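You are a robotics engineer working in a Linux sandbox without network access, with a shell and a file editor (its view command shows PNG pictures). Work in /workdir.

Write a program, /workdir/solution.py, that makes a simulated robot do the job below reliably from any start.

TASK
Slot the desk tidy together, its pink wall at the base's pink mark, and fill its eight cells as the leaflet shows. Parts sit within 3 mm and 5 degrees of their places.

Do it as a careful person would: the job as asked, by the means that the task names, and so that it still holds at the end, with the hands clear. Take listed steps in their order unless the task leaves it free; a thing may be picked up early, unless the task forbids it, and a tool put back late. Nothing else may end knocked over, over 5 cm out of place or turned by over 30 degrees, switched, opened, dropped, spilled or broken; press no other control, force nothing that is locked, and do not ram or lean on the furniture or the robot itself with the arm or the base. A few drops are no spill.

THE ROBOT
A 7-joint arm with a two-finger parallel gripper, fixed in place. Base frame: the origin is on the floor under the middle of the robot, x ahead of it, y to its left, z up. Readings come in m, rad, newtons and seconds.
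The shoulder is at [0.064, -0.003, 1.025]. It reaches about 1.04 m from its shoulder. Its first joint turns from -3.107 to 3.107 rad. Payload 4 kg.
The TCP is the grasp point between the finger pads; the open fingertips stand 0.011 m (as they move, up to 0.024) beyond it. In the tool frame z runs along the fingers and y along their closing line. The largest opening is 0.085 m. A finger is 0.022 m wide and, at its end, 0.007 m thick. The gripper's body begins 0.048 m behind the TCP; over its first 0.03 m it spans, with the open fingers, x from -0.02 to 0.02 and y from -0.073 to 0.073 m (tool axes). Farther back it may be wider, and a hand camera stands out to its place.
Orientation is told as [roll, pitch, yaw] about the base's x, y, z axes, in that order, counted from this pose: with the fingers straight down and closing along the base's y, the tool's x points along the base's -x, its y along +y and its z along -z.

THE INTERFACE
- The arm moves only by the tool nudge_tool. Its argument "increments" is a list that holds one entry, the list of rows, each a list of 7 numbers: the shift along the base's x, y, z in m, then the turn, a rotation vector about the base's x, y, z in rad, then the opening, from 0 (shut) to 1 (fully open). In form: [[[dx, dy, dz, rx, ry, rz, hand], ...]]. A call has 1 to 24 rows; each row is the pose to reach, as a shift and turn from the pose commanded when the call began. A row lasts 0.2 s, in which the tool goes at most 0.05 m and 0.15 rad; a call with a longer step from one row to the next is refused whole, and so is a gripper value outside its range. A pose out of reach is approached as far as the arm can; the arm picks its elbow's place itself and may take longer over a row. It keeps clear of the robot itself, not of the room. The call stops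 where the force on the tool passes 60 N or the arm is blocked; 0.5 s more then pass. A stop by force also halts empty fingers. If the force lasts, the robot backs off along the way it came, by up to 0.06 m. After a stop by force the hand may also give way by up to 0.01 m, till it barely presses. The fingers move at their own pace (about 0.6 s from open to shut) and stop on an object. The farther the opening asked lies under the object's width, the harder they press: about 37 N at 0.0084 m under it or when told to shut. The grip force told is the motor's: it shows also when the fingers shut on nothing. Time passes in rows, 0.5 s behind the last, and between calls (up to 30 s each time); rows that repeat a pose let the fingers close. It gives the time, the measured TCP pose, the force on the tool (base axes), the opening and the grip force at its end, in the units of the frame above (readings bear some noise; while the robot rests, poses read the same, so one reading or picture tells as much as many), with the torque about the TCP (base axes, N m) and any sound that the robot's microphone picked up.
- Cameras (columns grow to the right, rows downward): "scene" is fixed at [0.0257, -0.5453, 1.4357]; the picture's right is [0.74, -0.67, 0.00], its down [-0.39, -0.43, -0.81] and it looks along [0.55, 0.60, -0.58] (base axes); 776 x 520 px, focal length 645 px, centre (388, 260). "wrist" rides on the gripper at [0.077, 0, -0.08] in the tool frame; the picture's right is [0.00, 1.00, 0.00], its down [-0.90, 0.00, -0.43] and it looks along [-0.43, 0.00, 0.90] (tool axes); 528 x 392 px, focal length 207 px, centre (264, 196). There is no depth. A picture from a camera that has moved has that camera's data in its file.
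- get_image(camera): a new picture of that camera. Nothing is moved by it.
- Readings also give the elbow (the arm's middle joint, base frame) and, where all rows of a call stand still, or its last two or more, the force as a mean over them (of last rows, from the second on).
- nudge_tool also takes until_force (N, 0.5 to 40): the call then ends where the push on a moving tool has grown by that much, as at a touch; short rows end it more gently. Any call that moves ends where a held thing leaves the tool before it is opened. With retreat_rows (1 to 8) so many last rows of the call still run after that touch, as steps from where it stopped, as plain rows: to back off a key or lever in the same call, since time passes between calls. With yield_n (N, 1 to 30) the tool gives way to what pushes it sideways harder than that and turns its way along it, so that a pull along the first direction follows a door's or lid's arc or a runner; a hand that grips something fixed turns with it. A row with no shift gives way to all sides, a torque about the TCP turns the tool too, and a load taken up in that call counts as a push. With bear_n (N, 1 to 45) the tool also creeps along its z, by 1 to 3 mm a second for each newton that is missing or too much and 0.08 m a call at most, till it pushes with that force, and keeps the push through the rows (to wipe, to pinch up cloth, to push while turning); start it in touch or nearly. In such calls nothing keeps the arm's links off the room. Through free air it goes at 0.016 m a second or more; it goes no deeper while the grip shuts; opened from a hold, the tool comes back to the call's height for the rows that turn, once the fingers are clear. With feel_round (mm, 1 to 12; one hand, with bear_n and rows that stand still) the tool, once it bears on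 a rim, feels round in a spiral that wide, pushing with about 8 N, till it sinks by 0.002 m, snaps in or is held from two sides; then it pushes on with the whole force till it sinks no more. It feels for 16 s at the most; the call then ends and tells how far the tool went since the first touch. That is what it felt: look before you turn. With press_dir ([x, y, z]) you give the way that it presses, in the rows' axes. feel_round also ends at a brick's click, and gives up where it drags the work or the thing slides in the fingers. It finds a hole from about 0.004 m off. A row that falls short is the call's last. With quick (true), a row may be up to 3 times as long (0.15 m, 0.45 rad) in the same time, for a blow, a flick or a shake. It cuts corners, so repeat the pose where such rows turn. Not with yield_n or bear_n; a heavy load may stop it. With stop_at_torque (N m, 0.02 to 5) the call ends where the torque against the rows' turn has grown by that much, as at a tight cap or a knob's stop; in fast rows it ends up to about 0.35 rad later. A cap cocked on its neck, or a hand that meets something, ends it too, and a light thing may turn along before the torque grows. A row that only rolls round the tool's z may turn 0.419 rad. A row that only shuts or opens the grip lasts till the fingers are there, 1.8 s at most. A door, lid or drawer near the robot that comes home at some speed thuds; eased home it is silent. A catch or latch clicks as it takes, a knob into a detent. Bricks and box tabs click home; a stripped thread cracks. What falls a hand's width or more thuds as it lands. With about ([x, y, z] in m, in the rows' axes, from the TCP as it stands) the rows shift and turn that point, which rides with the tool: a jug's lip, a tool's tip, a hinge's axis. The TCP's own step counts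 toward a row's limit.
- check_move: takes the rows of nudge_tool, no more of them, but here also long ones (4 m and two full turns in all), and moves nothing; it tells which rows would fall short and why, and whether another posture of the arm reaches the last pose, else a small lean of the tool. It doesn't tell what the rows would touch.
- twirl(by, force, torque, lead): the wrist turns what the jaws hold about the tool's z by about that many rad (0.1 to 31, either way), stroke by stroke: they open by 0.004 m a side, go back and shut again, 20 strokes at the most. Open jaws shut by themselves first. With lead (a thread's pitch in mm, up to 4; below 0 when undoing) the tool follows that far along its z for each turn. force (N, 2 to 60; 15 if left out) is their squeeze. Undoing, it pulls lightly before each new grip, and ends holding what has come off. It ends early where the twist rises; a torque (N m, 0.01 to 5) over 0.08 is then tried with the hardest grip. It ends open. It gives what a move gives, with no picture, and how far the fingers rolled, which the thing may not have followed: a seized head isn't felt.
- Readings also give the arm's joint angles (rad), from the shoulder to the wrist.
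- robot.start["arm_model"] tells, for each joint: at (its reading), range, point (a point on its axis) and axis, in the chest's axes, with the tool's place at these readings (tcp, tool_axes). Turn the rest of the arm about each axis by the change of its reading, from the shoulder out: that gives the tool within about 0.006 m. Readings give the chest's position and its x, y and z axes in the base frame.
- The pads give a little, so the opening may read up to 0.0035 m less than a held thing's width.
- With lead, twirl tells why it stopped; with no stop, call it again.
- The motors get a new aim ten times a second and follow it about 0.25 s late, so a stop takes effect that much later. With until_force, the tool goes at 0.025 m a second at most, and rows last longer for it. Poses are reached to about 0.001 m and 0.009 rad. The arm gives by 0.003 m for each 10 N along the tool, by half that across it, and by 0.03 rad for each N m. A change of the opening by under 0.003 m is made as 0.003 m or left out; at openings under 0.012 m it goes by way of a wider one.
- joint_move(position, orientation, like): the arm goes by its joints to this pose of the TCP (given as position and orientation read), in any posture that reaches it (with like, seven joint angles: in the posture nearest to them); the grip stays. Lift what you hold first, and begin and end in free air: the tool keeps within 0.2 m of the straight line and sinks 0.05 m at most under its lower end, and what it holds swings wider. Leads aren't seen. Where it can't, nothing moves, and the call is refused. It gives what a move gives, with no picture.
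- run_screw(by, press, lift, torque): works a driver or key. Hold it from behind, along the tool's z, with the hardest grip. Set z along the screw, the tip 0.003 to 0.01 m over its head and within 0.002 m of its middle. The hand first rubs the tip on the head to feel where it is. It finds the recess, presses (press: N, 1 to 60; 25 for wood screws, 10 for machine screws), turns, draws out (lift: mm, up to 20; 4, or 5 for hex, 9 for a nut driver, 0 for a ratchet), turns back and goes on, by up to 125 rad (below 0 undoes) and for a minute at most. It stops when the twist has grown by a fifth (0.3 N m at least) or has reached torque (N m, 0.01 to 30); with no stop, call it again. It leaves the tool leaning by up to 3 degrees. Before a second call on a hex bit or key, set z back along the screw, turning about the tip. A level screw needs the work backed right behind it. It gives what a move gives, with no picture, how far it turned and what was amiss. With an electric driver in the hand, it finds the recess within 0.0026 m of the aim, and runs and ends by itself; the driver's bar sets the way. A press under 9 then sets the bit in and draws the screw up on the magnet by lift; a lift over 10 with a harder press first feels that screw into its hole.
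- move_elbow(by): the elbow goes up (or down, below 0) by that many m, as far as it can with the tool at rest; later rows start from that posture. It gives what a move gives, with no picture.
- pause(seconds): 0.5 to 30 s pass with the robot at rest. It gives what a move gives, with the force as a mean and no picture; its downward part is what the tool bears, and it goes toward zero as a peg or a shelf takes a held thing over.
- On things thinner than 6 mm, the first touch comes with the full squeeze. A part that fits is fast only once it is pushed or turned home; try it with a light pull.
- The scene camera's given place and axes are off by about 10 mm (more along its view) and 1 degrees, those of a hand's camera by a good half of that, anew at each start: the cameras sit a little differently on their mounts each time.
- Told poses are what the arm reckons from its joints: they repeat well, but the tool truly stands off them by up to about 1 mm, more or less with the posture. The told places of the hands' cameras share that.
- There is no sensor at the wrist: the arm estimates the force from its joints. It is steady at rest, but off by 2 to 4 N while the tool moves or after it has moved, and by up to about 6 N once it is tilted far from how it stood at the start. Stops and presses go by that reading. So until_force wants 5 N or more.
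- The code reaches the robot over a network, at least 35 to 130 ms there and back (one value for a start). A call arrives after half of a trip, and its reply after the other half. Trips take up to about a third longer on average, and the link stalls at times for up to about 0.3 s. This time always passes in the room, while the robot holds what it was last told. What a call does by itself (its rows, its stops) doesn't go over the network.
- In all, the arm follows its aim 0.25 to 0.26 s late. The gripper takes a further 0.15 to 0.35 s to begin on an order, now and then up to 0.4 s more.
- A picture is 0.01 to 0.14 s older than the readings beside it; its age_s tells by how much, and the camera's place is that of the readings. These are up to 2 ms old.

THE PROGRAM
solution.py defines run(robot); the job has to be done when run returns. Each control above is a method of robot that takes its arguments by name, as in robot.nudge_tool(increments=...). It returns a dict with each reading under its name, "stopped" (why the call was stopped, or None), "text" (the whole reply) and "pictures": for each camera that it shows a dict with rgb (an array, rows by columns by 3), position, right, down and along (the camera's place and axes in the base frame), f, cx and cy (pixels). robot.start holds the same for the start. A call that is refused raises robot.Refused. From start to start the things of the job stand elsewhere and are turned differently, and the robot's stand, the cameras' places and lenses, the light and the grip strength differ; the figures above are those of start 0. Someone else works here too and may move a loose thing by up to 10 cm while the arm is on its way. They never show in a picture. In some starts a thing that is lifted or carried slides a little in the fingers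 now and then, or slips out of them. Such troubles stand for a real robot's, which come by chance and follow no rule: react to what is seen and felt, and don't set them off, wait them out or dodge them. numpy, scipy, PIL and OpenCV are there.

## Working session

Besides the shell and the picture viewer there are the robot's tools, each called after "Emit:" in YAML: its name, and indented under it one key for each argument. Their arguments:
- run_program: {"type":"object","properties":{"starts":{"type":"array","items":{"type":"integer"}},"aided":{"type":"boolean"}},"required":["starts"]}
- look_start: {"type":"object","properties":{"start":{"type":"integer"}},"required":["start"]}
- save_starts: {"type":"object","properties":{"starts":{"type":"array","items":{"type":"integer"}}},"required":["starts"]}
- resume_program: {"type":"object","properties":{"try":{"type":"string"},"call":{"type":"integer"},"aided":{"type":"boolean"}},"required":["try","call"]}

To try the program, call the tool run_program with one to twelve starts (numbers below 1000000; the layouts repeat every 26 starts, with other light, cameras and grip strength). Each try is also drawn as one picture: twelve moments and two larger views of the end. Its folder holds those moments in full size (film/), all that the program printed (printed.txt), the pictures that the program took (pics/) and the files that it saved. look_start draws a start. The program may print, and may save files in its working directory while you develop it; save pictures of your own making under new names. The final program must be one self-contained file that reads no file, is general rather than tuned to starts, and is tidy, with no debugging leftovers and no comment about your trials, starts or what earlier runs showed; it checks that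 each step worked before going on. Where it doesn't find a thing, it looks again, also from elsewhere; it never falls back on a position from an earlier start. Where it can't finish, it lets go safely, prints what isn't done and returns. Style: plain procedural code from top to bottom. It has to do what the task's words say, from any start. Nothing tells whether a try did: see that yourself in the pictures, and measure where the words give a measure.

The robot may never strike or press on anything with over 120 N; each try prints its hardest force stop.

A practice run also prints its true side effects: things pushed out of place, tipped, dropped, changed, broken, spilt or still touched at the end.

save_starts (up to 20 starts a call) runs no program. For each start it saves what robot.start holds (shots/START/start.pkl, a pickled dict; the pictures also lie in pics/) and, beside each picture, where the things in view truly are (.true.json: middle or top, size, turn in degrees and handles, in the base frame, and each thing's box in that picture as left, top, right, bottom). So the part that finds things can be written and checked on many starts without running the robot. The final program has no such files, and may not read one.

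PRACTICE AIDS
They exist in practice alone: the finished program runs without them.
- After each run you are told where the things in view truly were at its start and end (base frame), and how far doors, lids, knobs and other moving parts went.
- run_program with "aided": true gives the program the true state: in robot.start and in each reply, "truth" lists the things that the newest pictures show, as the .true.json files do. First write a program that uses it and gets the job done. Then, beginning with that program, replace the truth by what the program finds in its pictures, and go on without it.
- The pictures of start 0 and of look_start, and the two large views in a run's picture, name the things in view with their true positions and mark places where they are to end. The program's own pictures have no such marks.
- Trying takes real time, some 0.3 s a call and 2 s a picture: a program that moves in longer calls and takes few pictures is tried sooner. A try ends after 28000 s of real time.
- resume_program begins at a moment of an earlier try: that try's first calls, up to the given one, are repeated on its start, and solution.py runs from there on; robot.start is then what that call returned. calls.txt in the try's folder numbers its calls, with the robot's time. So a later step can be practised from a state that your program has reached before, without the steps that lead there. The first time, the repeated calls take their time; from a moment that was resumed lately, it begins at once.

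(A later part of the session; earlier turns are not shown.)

```bash
cd /workdir && cat src/a_shapes.py src/b_vision.py
```

```text
"""Slots the desk tidy together and fills it as the leaflet shows, guided by the wrist camera.

Every thing is modelled as a few convex, coloured pieces. The same models serve to find the things in the
pictures and to keep the hand clear of them. Poses are 4 x 4 matrices in m, shapes are given in mm.
"""
import functools
import itertools
from types import SimpleNamespace

import cv2
import numpy as np
from scipy.ndimage import map_coordinates
from scipy.spatial import ConvexHull
from scipy.spatial.transform import Rotation

MM = 0.001
inverse = np.linalg.inv


# ---------------------------------------------------------------- poses

def pose(position=(0, 0, 0), rotation=np.eye(3)):
    matrix = np.eye(4)
    matrix[:3, :3], matrix[:3, 3] = rotation, position
    return matrix


def shift(x, y, z):
    return pose((x, y, z))


def turn(axis, degrees):
    c, s = np.cos(np.radians(degrees)), np.sin(np.radians(degrees))
    i, j = {'x': (1, 2), 'y': (2, 0), 'z': (0, 1)}[axis]
    matrix = np.eye(4)
    matrix[i, i], matrix[i, j], matrix[j, i], matrix[j, j] = c, -s, s, c
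    return matrix


def twist(six):
    """The pose for a shift and a rotation vector."""
    return pose(six[:3], Rotation.from_rotvec(six[3:]).as_matrix())


def untwist(matrix):
    return np.r_[matrix[:3, 3], Rotation.from_matrix(matrix[:3, :3]).as_rotvec()]


def about(point, motion):
    """The motion, made about the point instead of the origin."""
    return pose(point) @ motion @ pose(-point)


def is_near(first, second, distance, angle):
    miss = untwist(inverse(first) @ second)
    return np.linalg.norm(miss[:3]) < distance and np.linalg.norm(miss[3:]) < angle


def apply(matrix, points):
    return points @ matrix[:3, :3].T + matrix[:3, 3]


def unit(vectors):
    return vectors / (np.linalg.norm(vectors, axis=-1, keepdims=True) + 1e-12)


def heading(vector):
    return np.degrees(np.arctan2(vector[1], vector[0]))


def tilt(vector):
    """Degrees between a unit vector and straight up."""
    return np.degrees(np.arccos(np.clip(vector[2], -1, 1)))


def tool_pose(position, spin, lean=0, side=0):
    """Fingers down and the camera towards the heading spin; with lean the fingers point ahead of it."""
    return pose(position) @ turn('z', spin) @ turn('y', -lean) @ turn('x', 180 + side)


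# ---------------------------------------------------------------- shapes

def piece(colour, corners):
    corners = np.array(list(corners), float) * MM
    planes = np.unique(np.round(ConvexHull(corners).equations, 6), axis=0)
    return SimpleNamespace(colour=colour, corners=corners, planes=planes)


def block(colour, x, y, z):
    return piece(colour, itertools.product(x, y, z))


def drum(colour, *rings):
    """A round piece through rings of (radius, height)."""
    angles = np.linspace(0, 2 * np.pi, 24, endpoint=False)
    return piece(colour, [(r * np.cos(a), r * np.sin(a), z) for r, z in rings for a in angles])


def board(colour, outline):
    return piece(colour, [(x, y, z) for x, z in outline for y in (-3, 3)])


def thing(name, kind, colour, pieces, **more):
    corners = np.vstack([p.corners for p in pieces])
    middle = (corners.min(0) + corners.max(0)) / 2
    return SimpleNamespace(name=name, kind=kind, colour=colour, pieces=pieces, corners=corners, middle=middle,
                           radius=np.linalg.norm(corners - middle, axis=1).max(), top=corners[:, 2].max(),
                           planes=np.vstack([p.planes for p in pieces]),
                           firsts=np.cumsum([0] + [len(p.planes) for p in pieces[:-1]]),
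                           hull=piece(colour, corners / MM).planes, is_wall=kind in ('long', 'cross'),
                           pose=None, last_seen=None, seat=None, placed=False,
                           moves=0, misses=0, seatings=0, presses=0, doubts=0, **more)


def make_base():
    """Origin in the middle of the top face, the pink mark towards -x."""
    slots = [block('hole', (x - 3.25, x + 3.25), (y - 12.4, y + 12.4), (0, 0.02))
             for x in (-48, 0, 48) for y in (-72, 72)]
    return thing('base', 'base', 'wood', [block('wood', (-68, 68), (-120, 120), (-15, 0)),
                                          block('pink', (-67.5, -60.5), (-30, 30), (0, 0.02))] + slots)


def make_wall(name, kind, colour, outlines, creases, top_edge):
    """The creases are the corners of its outline. An edge's frame lies on the middle of that edge, with z outwards."""
    half = max(x for x, _ in creases) * MM
    ends = [shift(side * half, 0, apply(top_edge, np.array([side * half, 0, 0]))[2] / 2) @ turn('y', side * 90)
            for side in (-1, 1)]
    return thing(name, kind, colour, [board(colour, outline) for outline in outlines], width=6 * MM,
                 creases=np.array([(x, 0, z) for x, z in creases]) * MM, top_edge=top_edge,
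                 edges=np.array([top_edge, turn('x', 180)] + ends))


def make_long_wall(colour, height):
    """Origin in the middle of the edge that rests on the base, x along the wall."""
    half = height / 2
    ends = [-108] + [x + side for x in (-96, -48, 0, 48, 96) for side in (-3.35, 3.35)] + [108]
    strip = [(-108, 0), (108, 0), (108, half), (-108, half)]
    teeth = [[(a, half), (b, half), (b, height - 2.5), (b - 2.5, height), (a + 2.5, height), (a, height - 2.5)]
             for a, b in zip(ends[::2], ends[1::2])]
    tabs = [[(x - 12, 0), (x + 12, 0), (x + 12, -7.5), (x + 10.5, -9), (x - 10.5, -9), (x - 12, -7.5)]
            for x in (-72, 72)]
    creases = [corner for corner in sum(teeth, strip) if corner not in strip[2:]]
    return make_wall(colour + ' wall', 'long', colour, [strip] + teeth + tabs, creases, shift(0, 0, height * MM))


def make_cross_wall(number):
    """Origin in the middle of the lower edge, the tall end towards +x."""
    ends = [-60, -51.35, -44.65, -3.35, 3.35, 44.65, 51.35, 60]
    outlines = [[(a, foot), (b, foot), (b, 52 + b / 4), (a, 52 + a / 4)]
                for a, b, foot in zip(ends, ends[1:], (0, 20, 0, 26, 0, 32, 0))]
    return make_wall(f'cross wall {number}', 'cross', 'white', outlines, [(60, 0), (60, 67), (-60, 37), (-60, 0)],
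                     shift(0, 0, 52 * MM) @ turn('y', -14))


def make_box(name, height):
    """Origin in the middle of the foot, as for all items."""
    colour = name.split()[0]
    ends = (0, 0.22 * height, 0.3 * height, height)
    pieces = [block(c, (-18, 18), (-18, 18), z) for c, z in zip((colour, 'white', colour), zip(ends, ends[1:]))]
    return thing(name, 'box', colour, pieces, width=36 * MM, body=height * MM)


def make_tube(name, width, ends, spout=()):
    """A round item whose bands are by turns white and coloured; the last one is a little wider."""
    colour, r = name.split()[0], width / 2
    pieces = [drum('white', (r - 2, 0), (r - 0.5, 2), (r - 0.5, ends[0]))]
    for band, low, high in zip(itertools.cycle((colour, 'white')), ends, ends[1:]):
        radius = r if high == ends[-1] else r - 0.4
        pieces.append(drum(band, (radius, low), (radius, high)))
    pieces += [drum(colour, *rings) for rings in spout]
    return thing(name, 'tube', colour, pieces, width=width * MM, body=ends[-1] * MM)


def make_items():
    return [make_tube('green bottle', 36, (5.5, 15, 20, 80, 85), [((10.5, 85), (10.5, 102)), ((3.5, 102), (2, 115))]),
            make_box('orange box', 100),
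            make_tube('purple tube', 36, (5.5, 15, 20, 75.5, 81, 100)),
            make_box('blue box', 94),
            make_tube('red pot', 36, (5.5, 10.5, 14.5, 49.3, 54.7, 72)),
            make_box('black box', 72),
            make_tube('yellow pot', 36, (5.5, 10.5, 14.5, 49.3, 54.7, 72)),
            make_tube('teal stick', 33, (5.5, 10.5, 14.5, 45.5, 51, 82))]


def fingertip(opening):
    """How far the fingertips stand beyond the TCP."""
    return np.sqrt(0.0575 ** 2 - (opening / 2 - 0.0057) ** 2) - 0.033


def make_hand(opening):
    """The fingers and the hand in the tool frame, for an opening in m."""
    h, tip = opening / MM / 2, fingertip(opening) / MM
    knuckle = (55.5 + h * 0.153, -64 - h * 0.54)
    pieces = []
    for s in (-1, 1):
        pieces.append(block('hand', (-11, 11), (s * h, s * (h + 7)), (tip - 37.5, tip)))
        pieces.append(block('hand', (-7.5, 7.5), (s * h, s * (h + 13.5)), (tip - 40, tip - 6)))
        pieces.append(piece('hand', [(u, s * (h + y), tip - z) for x, y, z in (
            (7.5, 0, 37), (7.5, 13.5, 37), (13.5, 27, 45), (13.5, 32, 49), (13.5, 32, 58), (13.5, 0, 58))
            for u in (-x, x)]))
        for x, a, b in ((13.5, (h + 25, tip - 52), knuckle), (19.5, (h + 7.5, tip - 45), (13.2, -77.5))):
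            pieces.append(piece('hand', [(u, s * (y + dy), z + dz) for u in (-x, x) for y, z in (a, b)
                                         for dy, dz in ((-7, 0), (7, 0), (0, -7), (0, 7))]))
    pieces.append(block('hand', (-30, 30), (-43, 43), (-90, -60)))
    return thing('hand', 'hand', 'hand', pieces)


def points_on(pieces, spacing):
    """Points all over and through some pieces."""
    lines = np.vstack([np.linspace(a, b, int(np.linalg.norm(b - a) / spacing) + 2)
                       for part in pieces for a, b in itertools.combinations(part.corners, 2)])
    spread = np.unique(np.round(lines / spacing / 1.5), axis=0, return_index=True)[1]
    return np.vstack([part.corners for part in pieces] + [lines[spread]])


@functools.lru_cache
def hand_points(opening):
    """Points all over the fingers, and over the wrist and the camera with some room to spare."""
    bulk = [drum('hand', (48, -80), (55, -130), (55, -340)), block('hand', (-66, -35), (-28, 28), (-133, -67)),
            block('hand', (30, 111), (-30, 30), (-128, -67)), block('hand', (0, 93), (-53, 53), (-178, -122))]
    return np.vstack([points_on(make_hand(opening).pieces, 4 * MM), points_on(bulk, 14 * MM)])


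def clearance(w, points, obstacles):
    """How far at least the points are from the obstacles, up to 3 cm. Room above table and mat counts more."""
    gap = min(0.03, 2.5 * (points[:, 2].min() - w.table))
    for one in obstacles:
        local = apply(inverse(one.pose), points)
        near = local[((local > one.corners.min(0) - gap) & (local < one.corners.max(0) + gap)).all(1)]
        if len(near):
            outside = (near @ one.hull[:, :3].T + one.hull[:, 3]).max(1).min()
            gap = min(gap, 2.5 * outside if one.kind == 'mat' else outside)
        if gap < 0:
            break
    return gap


def cast(things, origin, rays):
    """For each unit ray: how far it goes, and the colour that it meets first."""
    depth, colours = np.full(len(rays), np.inf), np.full(len(rays), '', object)
    for one in things:
        centre = apply(one.pose, one.middle) - origin
        near = np.flatnonzero(centre @ centre - (rays @ centre) ** 2 < one.radius ** 2)
        if not len(near):
            continue
        height = one.planes[:, :3] @ apply(inverse(one.pose), origin) + one.planes[:, 3]
        rate = rays[near] @ (one.pose[:3, :3] @ one.planes[:, :3].T) + 1e-12
        crossing = -height / rate
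        enter = np.maximum.reduceat(np.where(rate < 0, crossing, 0), one.firsts, axis=1)
        leave = np.minimum.reduceat(np.where(rate > 0, crossing, np.inf), one.firsts, axis=1)
        enter[enter >= leave] = np.inf
        first, hit = enter.argmin(1), enter.min(1)
        nearer = hit < depth[near]
        depth[near[nearer]] = hit[nearer]
        colours[near[nearer]] = np.array([p.colour for p in one.pieces], object)[first[nearer]]
    return depth, colours


# ---------------------------------------------------------------- pictures

MOUNT = shift(0.077, 0, -0.08) @ turn('y', -25.5) @ turn('z', 90)
WOOD = np.array([150., 119., 80.])
# colour: (hue, its tolerance, least saturation)
HUES = {'red': (1, 9, 0.55), 'orange': (22, 6.5, 0.68), 'wood': (33, 6, 0.35), 'yellow': (48, 10, 0.62),
        'green': (118, 26, 0.35), 'teal': (175, 22, 0.35), 'blue': (224, 18, 0.4), 'purple': (278, 22, 0.35),
        'pink': (336, 15, 0.3)}


def ramp(values, low, high):
    return np.clip((values - low) / (high - low), 0, 1)


def make_view(picture, opening):
    """A wrist picture with the tool pose that it was taken from."""
    axes = Rotation.from_matrix(np.column_stack([picture[k] for k in ('right', 'down', 'along')])).as_matrix()
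    return SimpleNamespace(rgb=picture['rgb'], f=picture['f'], centre=np.array([picture['cx'], picture['cy']]) - 0.5,
                           told=pose(picture['position'], axes) @ inverse(MOUNT), opening=opening, maps={})


def tool_of(w, view):
    return pose(-w.offset) @ view.told


def camera_of(w, view):
    return tool_of(w, view) @ w.mount


def to_pixels(view, local):
    """Pixels for points in the camera's frame."""
    return local[..., :2] / np.maximum(local[..., 2:], 1e-3) * view.f + view.centre


def project(w, view, points):
    return to_pixels(view, apply(inverse(camera_of(w, view)), points))


def rays_of(view, camera, pixels):
    return unit(np.column_stack([(pixels - view.centre) / view.f, np.ones(len(pixels))])) @ camera[:3, :3].T


def sample(image, pixels):
    return map_coordinates(image, [pixels[..., 1], pixels[..., 0]], order=1, mode='constant')


def silhouette(w, view, things):
    """A mask, a little too large, of where the things show."""
    mask = np.zeros(view.rgb.shape[:2], np.float32)
    for one in things:
        to_camera = inverse(camera_of(w, view)) @ one.pose
        for part in one.pieces:
            local = apply(to_camera, part.corners)
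            if local[:, 2].min() > 0.002:
                cv2.fillConvexPoly(mask, cv2.convexHull(np.round(to_pixels(view, local)).astype(np.int32)), 1)
    return cv2.dilate(mask, np.ones((7, 7), np.uint8))


def shade(w, view, colour):
    """How much each pixel is of a colour, from 0 to 1; 'free' is what the hand doesn't hide."""
    if colour in view.maps:
        return view.maps[colour]
    if colour == 'free':
        hand = make_hand(view.opening)
        hand.pose = tool_of(w, view)
        result = 1 - silhouette(w, view, [hand])
        result[int(view.centre[1] + 0.78 * view.f):] = 0
    elif colour == 'rgb':
        result = view.rgb * w.balance
    elif colour == 'hsv':
        result = cv2.cvtColor(cv2.GaussianBlur(shade(w, view, 'rgb'), (0, 0), 0.6) / 255, cv2.COLOR_RGB2HSV)
    else:
        hue, saturation, value = np.moveaxis(shade(w, view, 'hsv'), 2, 0)
        if colour == 'hole':
            around = cv2.morphologyEx(value, cv2.MORPH_CLOSE, np.ones((27, 27), np.uint8))
            result = ramp(1 - value / (around + 0.01), 0.15, 0.55)
        elif colour == 'white':
            result = ramp(saturation, 0.38, 0.18) * ramp(value, 0.2, 0.35)
        elif colour == 'black':
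            result = ramp(saturation, 0.65, 0.5) * ramp(value + 0.28 * saturation, 0.36, 0.28)
        else:
            middle, tolerance, least = HUES[colour]
            off = np.abs((hue - middle + 180) % 360 - 180)
            result = (ramp(off, 1.4 * tolerance, 0.8 * tolerance) * ramp(saturation, least - 0.1, least + 0.05)
< truncated lines 343-506 >
...le

CELL = 2 * MM
GRID = np.stack(np.meshgrid(np.arange(0.15, 0.95, CELL), np.arange(-0.65, 0.85, CELL), indexing='ij'), -1)


def cells_of(points):
    """The column and row of the table's grid under each point."""
    return np.round((points[:, 1::-1] - GRID[0, 0, ::-1]) / CELL).astype(np.int32)


def layer(w, views, colours, height, known=()):
    """A map of the table at one height: how well the views agree on these colours. Steep views count most."""
    spots = np.dstack([GRID, np.full(GRID.shape[:2], height)]).astype(np.float32)
    total, count = np.zeros((2,) + GRID.shape[:2], np.float32)
    for view in views:
        camera = camera_of(w, view).astype(np.float32)
        rays = spots - camera[:3, 3]
        pixels = to_pixels(view, rays @ camera[:3, :3]).astype(np.float32)
        free = shade(w, view, 'free') * (1 - silhouette(w, view, known))
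        weight = cv2.remap(free, pixels, None, cv2.INTER_LINEAR) * (rays[..., 2] ** 2 / (rays ** 2).sum(2)) ** 4
        total += weight * cv2.remap(sum(shade(w, view, c) for c in colours), pixels, None, cv2.INTER_LINEAR)
        count += weight
    return total / np.maximum(count, 0.003)


def stamp(corners_list, placing, size):
    """The top view of some pieces as a small picture in the table's grid."""
    picture = np.zeros((size * 4, size * 4), np.uint8)
    for corners in corners_list:
        spots = apply(placing, corners)[:, 1::-1] / CELL * 4 + size * 2 - 0.5
        cv2.fillConvexPoly(picture, cv2.convexHull(np.round(spots).astype(np.int32)), 255)
    return cv2.resize(picture, (size, size), interpolation=cv2.INTER_AREA).astype(np.float32) / 255


def propose(evidence, corners_list, rest, yaws, count, gap):
    """The likeliest poses at which a footprint, resting so, fills the evidence and has none from a gap around it."""
    cells = int(gap / CELL)
    reach = max(np.linalg.norm(apply(rest, c)[:, :2], axis=1).max() for c in corners_list)
    size = 2 * (int(reach / CELL) + cells) + 11
    best, best_yaw = np.full(evidence.shape, -1.0, np.float32), np.zeros(evidence.shape)
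    for yaw in yaws:
        inside = stamp(corners_list, turn('z', yaw) @ rest, size)
        grown = cv2.dilate(inside, cv2.getStructuringElement(cv2.MORPH_ELLIPSE, (2 * cells + 1,) * 2))
        around = cv2.dilate(grown, np.ones((7, 7))) - grown
        score = cv2.filter2D(evidence, -1, inside / inside.sum() - around / around.sum())
        best_yaw[score > best] = yaw
        best = np.maximum(best, score)
    found = []
    while len(found) < count and best.max() > 0.12:
        at = np.unravel_index(best.argmax(), best.shape)
        found.append(shift(*GRID[at], 0) @ turn('z', best_yaw[at]) @ rest)
        cv2.fillConvexPoly(best, cv2.convexHull(cells_of(apply(found[-1], np.vstack(corners_list)))), -1)
        cv2.circle(best, (int(at[1]), int(at[0])), 12, -1, -1)
    return found


def find_base(w, views, base, height):
    """Finds the bare base by its six slots and its mark."""
    evidence = layer(w, views, ('hole', 'pink'), height)
    marks, tried = [p.corners for p in base.pieces[1:]], []
    for guess in propose(evidence, marks, shift(0, 0, height), range(0, 360, 3), 4, 0.002):
        base.pose = guess
        tried.append((fit(w, views, [base], [], slack_of(20, 20, 15, 1, 1, 10)), base.pose))
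    found, base.pose = max(tried, key=lambda t: t[0], default=(0, None))
    return found


def beyond_mat(w, points):
    """How far the points are outside the mat's edges, seen from above."""
    mat = w.scenery[0]
    return (np.abs(points[..., :2] - mat.pose[:2, 3]) - mat.corners.max(0)[:2]).max(-1)


def guesses(w, views, one, others, count):
    """Poses in which the thing might stand or lie on the table."""
    corners, floor = [p.corners for p in one.pieces], w.table + 3 * MM
    known = [other for other in others if other.kind != 'base']
    near_mat = (beyond_mat(w, GRID) < (0.01 if one.colour == 'white' else 0.25)).astype(np.float32)

    def evidence(height, widest):
        seen = layer(w, views, [one.colour], height, known)
        return near_mat * cv2.morphologyEx(seen, cv2.MORPH_TOPHAT, np.ones((int(widest / CELL) | 1,) * 2))

    if one.is_wall:
        foot = w.mat - one.corners[:, 2].min()
        seen = evidence(foot + (one.top - 4 * MM if one.kind == 'long' else 0.034), 0.04)
        found = propose(seen, corners, shift(0, 0, foot), range(0, 180, 3), count, 0.006)
        return found + [p @ turn('z', 180) for p in found if one.kind == 'cross']
    seen = np.minimum(evidence(floor + 0.012, 0.08), evidence(floor + one.body - 0.008, 0.08))
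    standing = propose(seen, corners, shift(0, 0, floor), range(0, 90, 15) if one.kind == 'box' else [0], count, 0.01)
    lying = propose(evidence(floor + 0.7 * one.width, 0.08), corners,
                    shift(-one.top / 2, 0, floor + one.width / 2) @ turn('y', 90), range(0, 180, 10), count, 0.01)
    return standing + lying + [p @ shift(0, 0, one.top) @ turn('x', 180) for p in lying]


def coverage(w, views, one, others):
    """How much of the thing's visible surface has its colour, and how many pixels that is judged by.

    The colour tells little where the same is behind the thing, as the table is for white. A long wall looks much
    the same all along, so its colour counts against it where it shows beyond its ends.
    """
    region = one
    if one.kind == 'long':
        region = thing('', '', one.colour, [block(one.colour, (-150, 150), (-3, 3), (0, one.top / MM))])
        region.pose = one.pose
    total = count = telling = 0.0
    for view in views:
        pixels, camera = project(w, view, apply(one.pose, region.corners)), camera_of(w, view)
        low, high = np.maximum(pixels.min(0), 0), np.minimum(pixels.max(0), view.rgb.shape[1::-1])
        if (high - low).min() < 1:
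            continue
        step, eye = max(1.5, np.sqrt(np.prod(high - low) / 2500)), camera[:3, 3]
        pixels = np.stack(np.meshgrid(*(np.arange(a, b, step) for a, b in zip(low, high))), -1).reshape(-1, 2)
        pixels = pixels[sample(shade(w, view, 'free'), pixels) > 0.99]
        pixels = pixels[cast([region], eye, rays_of(view, camera, pixels))[1] == one.colour]
        rays, seen = rays_of(view, camera, pixels), sample(shade(w, view, one.colour), pixels)
        depth, backdrop = cast(others, eye, rays)
        backdrop[np.isinf(depth) & (beyond_mat(w, eye + rays * (w.mat - eye[2]) / rays[:, 2:]) > -0.004)] = 'white'
        shows, vague = cast([one], eye, rays)[0] < depth, backdrop == one.colour
        total += step ** 2 * (seen * np.where(vague, 0.075, 1))[shows].sum()
        count += step ** 2 * (np.where(vague, 0.15, 1)[shows].sum() + (region is not one) * seen[~shows & ~vague].sum())
        telling += step ** 2 * (shows & ~vague).sum()
    return total / (count + 1), telling


def best_fit(w, views, one, others, starts, slack, spans, frame=None):
    """Fits the thing from each of some poses and leaves it at the best. Gives its rating."""
    tried = []
    for one.pose in starts:
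        share = fit(w, views, [one], others, slack, spans, frame)
        tried.append((share * coverage(w, views, one, others)[0], one.pose))
    rating, one.pose = max(tried, key=lambda t: t[0])
    return rating


def squared(one):
    """The nearest pose in which the thing stands upright or lies level."""
    up = one.pose[2, :3]
    wanted = np.eye(3)[np.abs(up).argmax()] * np.sign(up[np.abs(up).argmax()])
    if one.kind == 'tube' and abs(up[2]) < 0.7:
        wanted = unit(up * (1, 1, 0))
    return one.pose @ about(one.middle, twist(np.r_[0, 0, 0, np.cross(wanted, up)]))


def settle(w, views, one, others, spans=(8, 5, 3, 2)):
    """Fits a thing at rest and rates the result. It is taken to lean only if that fits better."""
    given, square = one.pose, squared(one)
    slack = slack_of(6, 6, 1, 0.5, 0.5, 5) if one.is_wall else slack_of(8, 8, 3, 0.2, 0.2, 12)
    rating = best_fit(w, views, one, others, [square], slack, spans)
    if one.is_wall and rating > 0.05:
        starts = [one.pose @ shift(x * MM, 0, 0) for x in (0, -12, 12, -24, 24, -44, 44)]
        rating = best_fit(w, views, one, others, starts, slack, spans[1:])
    elif 0.1 < rating < 0.45:
        starts = [shift(x * MM, y * MM, 0) @ one.pose for x, y in ((0, 0), (6, 0), (-6, 0), (0, 6), (0, -6))]
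        rating = best_fit(w, views, one, others, starts + [square], slack, (4, 3, 2))
    level_pose = one.pose
    beyond = beyond_mat(w, apply(one.pose, np.vstack([one.middle, one.corners])))
    doubtful = rating < (0.55 if one.is_wall else 0.2) or (beyond[0] > -0.003 and beyond.min() < 0)
    if (doubtful and rating > 0.05) or tilt(square[:3, :3] @ given[2, :3]) > 2:
        pitched = [level_pose @ shift(0, 0, 0.006) @ turn('y', a) for a in (-5, 5) if one.is_wall and rating > 0.2]
        leaning = best_fit(w, views, one, others, [given, level_pose] + pitched, slack_of(5, 5, 3, 6, 6, 5), spans[1:])
        rating, one.pose = (leaning, one.pose) if leaning > 1.2 * rating else (rating, level_pose)
    return rating


def nearest_views(w, views, one, count):
    """The views that show the thing from nearest by."""
    corners, middle = apply(one.pose, one.corners), apply(one.pose, one.middle)
    showing = [v for v in views if sample(shade(w, v, 'free'), project(w, v, corners)).mean() > 0.3]
    return sorted(showing, key=lambda v: np.linalg.norm(camera_of(w, v)[:3, 3] - middle))[:count]


def search(w, views, one, others, starts):
    """The poses in which the thing may rest near these, each with its rating."""
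    results = []
    for one.pose in starts:
        near = nearest_views(w, views, one, 3)
        if near:
            results.append((settle(w, near, one, others), one.pose))
    one.pose = None
    return results


def colour_gauge(w, views, colour, others):
    """A function that tells for points in space how well the views agree that something of this colour is there."""
    solids, maps = others + [one for one in w.scenery if one.kind != 'slope'], []
    for view in views:
        camera, seen = camera_of(w, view), cv2.GaussianBlur(shade(w, view, colour), (0, 0), 1)[::2, ::2]
        pixels = 2.0 * np.indices(seen.shape)[::-1].reshape(2, -1).T
        depth, colours = cast(solids, camera[:3, 3], rays_of(view, camera, pixels))
        colours[np.isinf(depth)] = 'white'
        useless = (colours == colour).reshape(seen.shape) | (shade(w, view, 'free')[::2, ::2] < 1)
        depth = np.where(cv2.dilate(useless.astype(np.uint8), np.ones((3, 3))), -1, depth.reshape(seen.shape))
        maps.append((view, inverse(camera).astype(np.float32), np.pad(seen, 1), np.pad(depth, 1, constant_values=-1)))

    def gauge(points):
        total, count, points = 0.2, 0.7, points.astype(np.float32)
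        for view, to_camera, seen, depth in maps:
            local = apply(to_camera, points)
            column, row = np.clip(to_pixels(view, local) / 2 + 1.5, 0, np.array(seen.shape[::-1]) - 1).astype(int).T
            shows = np.linalg.norm(local, axis=1) < depth[row, column] + 0.002
            total, count = total + shows * seen[row, column], count + shows
        return total / count * (points[:, 2] > w.table)

    return gauge


def rim_of(one, margin):
    """Points all round a wall, in its plane and a little outside its outline."""
    flat = one.corners[:, ::2] + margin * np.sign(one.corners - one.middle)[:, ::2]
    ring = flat[ConvexHull(flat).vertices]
    ring = np.vstack([np.linspace(a, b, int(np.linalg.norm(b - a) / 0.02 + 0.7), endpoint=False)
                      for a, b in zip(ring, np.roll(ring, 1, axis=0))])
    return np.insert(ring, 1, 0, axis=1)


def hunt(w, views, one, others):
    """Like search, but for any pose at all: many trial poses grope their way into the thing's colour."""
    gauge, random = colour_gauge(w, views, one.colour, others), w.random
    points = np.vstack([0.85 * p.corners + 0.15 * p.corners.mean(0) for p in one.pieces if p.colour == one.colour])
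    points = points[np.unique(np.round(points / 0.012), axis=0, return_index=True)[1]] - one.middle

    weights = np.full(len(points), 1 / len(points))
    if one.is_wall:
        rim = rim_of(one, 0.005) - one.middle
        points, weights = np.vstack([points, rim]), np.r_[weights, np.full(len(rim), -0.7 / len(rim))]

    def rate(middles, turns):
        spots = middles[:, None] + points @ turns.as_matrix().transpose(0, 2, 1)
        return gauge(spots.reshape(-1, 3)).reshape(len(middles), -1) @ weights

    spots = GRID[::3, ::3][(np.abs(GRID[::3, ::3] - w.base.pose[:2, 3]) < (0.28, 0.55)).all(2)]
    spots = np.vstack([np.column_stack([spots, np.full(len(spots), w.mat + z)]) for z in np.arange(0.004, 0.14, 0.01)])
    chances = gauge(spots).astype(float) ** 12
    middles = spots[random.choice(len(spots), 6000, p=chances / chances.sum())]
    turns = Rotation.from_quat(random.normal(size=(len(middles), 4)))
    rates = rate(middles, turns)
    for keep, stride in zip(np.geomspace(600, 60, 90).astype(int), np.geomspace(0.015, 0.0015, 90)):
        best = np.argsort(-rates)[:keep]
        middles, turns, rates = middles[best], turns[best], rates[best]
        steps = random.normal(size=(keep, 6)) * random.uniform(0, stride, (keep, 6))
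        moved, turned = middles + steps[:, :3], turns * Rotation.from_rotvec(steps[:, 3:] / 0.03)
        better = rate(moved, turned) > rates
        middles[better] = moved[better]
        turns = Rotation.from_quat(np.where(better[:, None], turned.as_quat(), turns.as_quat()))
        rates = rate(middles, turns)
    results, tried = [], []
    for k in np.argsort(-rates):
        one.pose = pose(middles[k], turns[k].as_matrix()) @ pose(-one.middle)
        extent = np.r_[middles[k], np.ptp(apply(one.pose, one.corners), axis=0)]
        near = nearest_views(w, views, one, 4)
        if near and len(tried) < 4 and all(np.abs(extent - other).max() > 0.008 for other in tried):
            tried.append(extent)
            flips = [one.pose @ about(one.middle, turn(axis, angle)) for axis, angle in
                     [('x', 0), ('x', 180), ('y', 180), ('z', 180)][:4 if one.kind == 'cross' else 2]]
            best_fit(w, near, one, others, flips, slack_of(6, 6, 6, 10, 10, 10), (10, 6, 4, 3, 2))
            results.append((settle(w, near, one, others), one.pose))
    one.pose = None
    return results


def find_mat(w, views):
    """The middle of the mat that the base lies on, and its depth and length in mm."""
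    wood = layer(w, views, ['wood'], w.mat, [one for one in w.things if one.pose is not None and one.kind != 'base'])
    patches = cv2.morphologyEx((wood > 0.5).astype(np.uint8), cv2.MORPH_OPEN, np.ones((9, 9)))
    labels = cv2.connectedComponents(patches)[1]
    under_base = tuple(np.round((w.base.pose[:2, 3] - GRID[0, 0]) / CELL).astype(int))
    spots = GRID[labels == labels[under_base]]
    low, high = spots.min(0), spots.max(0)
    return shift(*(low + high) / 2, w.mat), *(high - low) / MM
```

```bash
cd /workdir && sed -n 84,255p src/b_vision.py
```

```text
            middle, tolerance, least = HUES[colour]
            off = np.abs((hue - middle + 180) % 360 - 180)
            result = (ramp(off, 1.4 * tolerance, 0.8 * tolerance) * ramp(saturation, least - 0.1, least + 0.05)
                      * ramp(value, 0.06, 0.12))
    view.maps[colour] = result.astype(np.float32)
    return view.maps[colour]


# ---------------------------------------------------------------- fitting models to pictures

def outline(w, view, group, others):
    """Points on the borders of the group's pieces that should show in the view.

    Gives the points, their pixels, the outward directions in the picture, and the colours inside and outside.
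    """
    camera = camera_of(w, view)
    points, ahead, colours = [], [], []
    for one in group:
        to_camera = inverse(camera) @ one.pose
        for part in one.pieces:
            local = apply(to_camera, part.corners)
            if part.colour == 'wood' or local[:, 2].min() < 0.01:
                continue
            pixels = to_pixels(view, local)
            ring = cv2.convexHull(pixels.astype(np.float32), returnPoints=False).ravel()
            lengths = np.linalg.norm(pixels[np.roll(ring, -1)] - pixels[ring], axis=1)
            marks = np.r_[0, np.cumsum(lengths)]
            along = np.linspace(0, marks[-1], int(np.clip(marks[-1] / 3, 8, 120)), endpoint=False) + 0.5
            edge = np.clip(np.searchsorted(marks, along) - 1, 0, len(ring) - 1)
            a, b = part.corners[ring[edge]], part.corners[np.roll(ring, -1)[edge]]
            spot = a + (b - a) * np.clip((along - marks[edge]) / (lengths[edge] + 1e-9), 0, 1)[:, None]
            points.append(apply(one.pose, spot))
            ahead.append(apply(one.pose, spot + unit(b - a) * 1e-4))
            colours += [part.colour] * len(spot)
    if not points:
        return np.zeros((0, 3)), np.zeros((0, 2)), np.zeros((0, 2)), np.zeros((0, 2), object)
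    points, colours = np.vstack(points), np.array(colours, object)
    pixels = project(w, view, points)
    normals = unit(project(w, view, np.vstack(ahead)) - pixels) @ np.array([[0, -1], [1, 0]])
    free = shade(w, view, 'free')
    keep = np.flatnonzero(np.minimum(sample(free, pixels + 3 * normals), sample(free, pixels - 3 * normals)) > 0.99)
    points, pixels, normals, colours = points[keep], pixels[keep], normals[keep], colours[keep]
    scene, origin = group + others, camera[:3, 3]
    depth, inside = cast(scene, origin, rays_of(view, camera, pixels - 0.3 * normals))
    beyond, outside = cast(scene, origin, rays_of(view, camera, pixels + 2 * normals))
    reach = np.linalg.norm(points - origin, axis=1)
    keep = (inside == colours) & (outside != colours) & (depth > reach - 0.006) & (beyond > reach - 0.012)
    return points[keep], pixels[keep], normals[keep], np.column_stack([inside, outside])[keep]


def find_edges(w, view, pixels, normals, colours, span):
    """Looks across each border for the step from its colour to another. Gives the offsets and the steps' sizes."""
    steps = np.arange(-span - 3, span + 3.01, 0.5)
    track = pixels[:, None] + steps[None, :, None] * normals[:, None]
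    rgb = shade(w, view, 'rgb')
    profile = np.stack([sample(rgb[..., k], track) for k in range(3)], -1)
    slope = np.linalg.norm(profile[:, 5:-3] - profile[:, 3:-5], axis=2)
    match, white = np.zeros(track.shape[:2]), colours[:, 0] == 'white'
    for colour in set(colours[:, 0]):
        match[colours[:, 0] == colour] = sample(shade(w, view, colour), track[colours[:, 0] == colour])
    drop = match[:, :-8] - match[:, 8:]
    drop[white] = np.maximum(drop, 0.5 * ramp(slope, 10, 20) * np.minimum(match[:, :-8], match[:, 8:]))[white]
    for colour in set(colours[white, 1]) - {'', 'wood'}:
        banded = white & (colours[:, 1] == colour)
        beyond = sample(shade(w, view, colour), track[banded])
        drop[banded] = beyond[:, 8:] - beyond[:, :-8]
    free = sample(shade(w, view, 'free'), track) > 0.99
    drop, steps = np.clip(drop, 0, 1) * free[:, :-8] * free[:, 8:], steps[4:-4]
    merit = np.minimum(slope, 25 + 0.1 * slope) * drop * np.exp(-0.5 * (steps / (span + 1)) ** 2)
    rows, best = np.arange(len(pixels)), merit.argmax(1)
    close = np.abs(steps[None] - steps[best][:, None]) <= 1.0
    best = (slope * close).argmax(1)
    close = np.abs(steps[None] - steps[best][:, None]) <= 1.5
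    weight = np.clip(slope - 0.6 * slope[rows, best][:, None], 0, None) * close + 1e-9
    return (weight * steps).sum(1) / weight.sum(1), drop[rows, best] * ramp(slope[rows, best], 4, 10)


def edge_equations(w, view, group, others, span):
    """Per border point: the point, how its pixel moves outwards as it moves, the offset found and its weight."""
    points, pixels, normals, colours = outline(w, view, group, others)
    if not len(points):
        return points, points, np.zeros(0), np.zeros(0)
    offsets, sizes = find_edges(w, view, pixels, normals, colours, span)
    camera = camera_of(w, view)
    local = apply(inverse(camera), points)
    inwards = -(normals * local[:, :2]).sum(1) / local[:, 2]
    gradient = np.column_stack([normals, inwards]) * (view.f / local[:, 2:]) @ camera[:3, :3].T
    return points, gradient, offsets, ramp(sizes, 0.2, 0.5)


def motion_rows(frame, points, gradient):
    """How the pixels move with a twist of the points in this frame."""
    local, along = apply(inverse(frame), points), gradient @ frame[:3, :3]
    return np.hstack([along, np.cross(local, along)])


def solve(rows, offsets, weights, drift, slack, scale):
    """Robust least squares step. The unknowns have drifted from where they are expected within their slack."""
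    step = np.zeros(len(slack))
    for width in (4 * scale, 2 * scale, scale, scale, scale):
        robust = weights / (1 + ((rows @ step - offsets) / width) ** 2)
        scaled = rows * slack
        step = slack * np.linalg.solve(scaled.T @ (scaled * robust[:, None]) + np.eye(len(slack)),
                                       scaled.T @ (robust * offsets) - drift / slack)
    return step


def slack_of(x=0.0, y=0.0, z=0.0, roll=0.0, pitch=0.0, yaw=0.0):
    """How far a fit may expect to move, in mm and degrees."""
    return np.r_[np.array([x, y, z]) * MM, np.radians([roll, pitch, yaw])] + 1e-7


def fit(w, views, group, others, slack, spans=(6, 4, 3, 2), frame=None):
    """Moves the group as one body onto the edges in the views. Gives the share of its borders that is found.

    In that share the few borders that alone tell of some way of moving count for more.
    """
    frame = pose(apply(group[0].pose, group[0].middle)) if frame is None else frame
    starts, total = [one.pose for one in group], np.eye(4)
    for span in spans:
        parts = [edge_equations(w, view, group, others, span) for view in views]
        points, gradient, offsets, weights = (np.concatenate(p) for p in zip(*parts))
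        if weights.sum() < 8:
            return 0.0
        rows = motion_rows(frame @ total, points, gradient)
        step = solve(rows, offsets, 0.2 * weights, untwist(total), slack, 0.25 * span)
        total = total @ twist(step)
        for one, start in zip(group, starts):
            one.pose = frame @ total @ inverse(frame) @ start
    leverage = (rows @ inverse(rows.T @ rows + np.diag(slack_of(1, 1, 1, 1, 1, 1) ** -2)) * rows).sum(1)
    found = weights * (np.abs(rows @ step - offsets) < 1.0)
    return np.average(found, weights=leverage) * len(found) / (len(found) + 15)


def calibrate(w, views, base, spans):
    """Fits the camera's place on the hand together with the base's pose. Gives the share of borders found."""
    frame, first, total, found = base.pose, w.mount, np.zeros(12), 0.0
    slack = np.r_[slack_of(30, 30, 10, yaw=10), slack_of(10, 10, 10, 1.5, 1.5, 1.5)]
    for span in spans:
        parts = []
        for view in views:
            points, gradient, offsets, weights = edge_equations(w, view, [base], [], span)
            parts.append((np.hstack([motion_rows(base.pose, points, gradient),
                                     -motion_rows(camera_of(w, view), points, gradient)]), offsets, weights))
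        rows, offsets, weights = (np.concatenate(p) for p in zip(*parts))
        step = solve(rows, offsets, weights, total, slack, 0.25 * span)
        total += step
        base.pose, w.mount = frame @ twist(total[:6]), first @ twist(total[6:])
        found = (weights * (np.abs(rows @ step - offsets) < 1.0)).sum() / (len(weights) + 15)
    for view in views:
        view.maps.pop('free', None)
    return found


def balance_colours(w, views, base):
    """Sets the colour gains so that the base's bare top looks as wood does under white light."""
    spots = apply(base.pose, np.array(list(itertools.product((-0.024, 0, 0.024), (-0.04, -0.02, 0, 0.02, 0.04), [0]))))
    seen = []
    for view in views:
        pixels = project(w, view, spots)
        pixels = pixels[sample(shade(w, view, 'free'), pixels) > 0.99]
        seen.append(np.column_stack([sample(view.rgb[..., k].astype(float), pixels) for k in range(3)]))
        view.maps.clear()
    w.balance = WOOD / np.median(np.vstack(seen), axis=0)


# ---------------------------------------------------------------- searching the table

CELL = 2 * MM
GRID = np.stack(np.meshgrid(np.arange(0.15, 0.95, CELL), np.arange(-0.65, 0.85, CELL), indexing='ij'), -1)
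```

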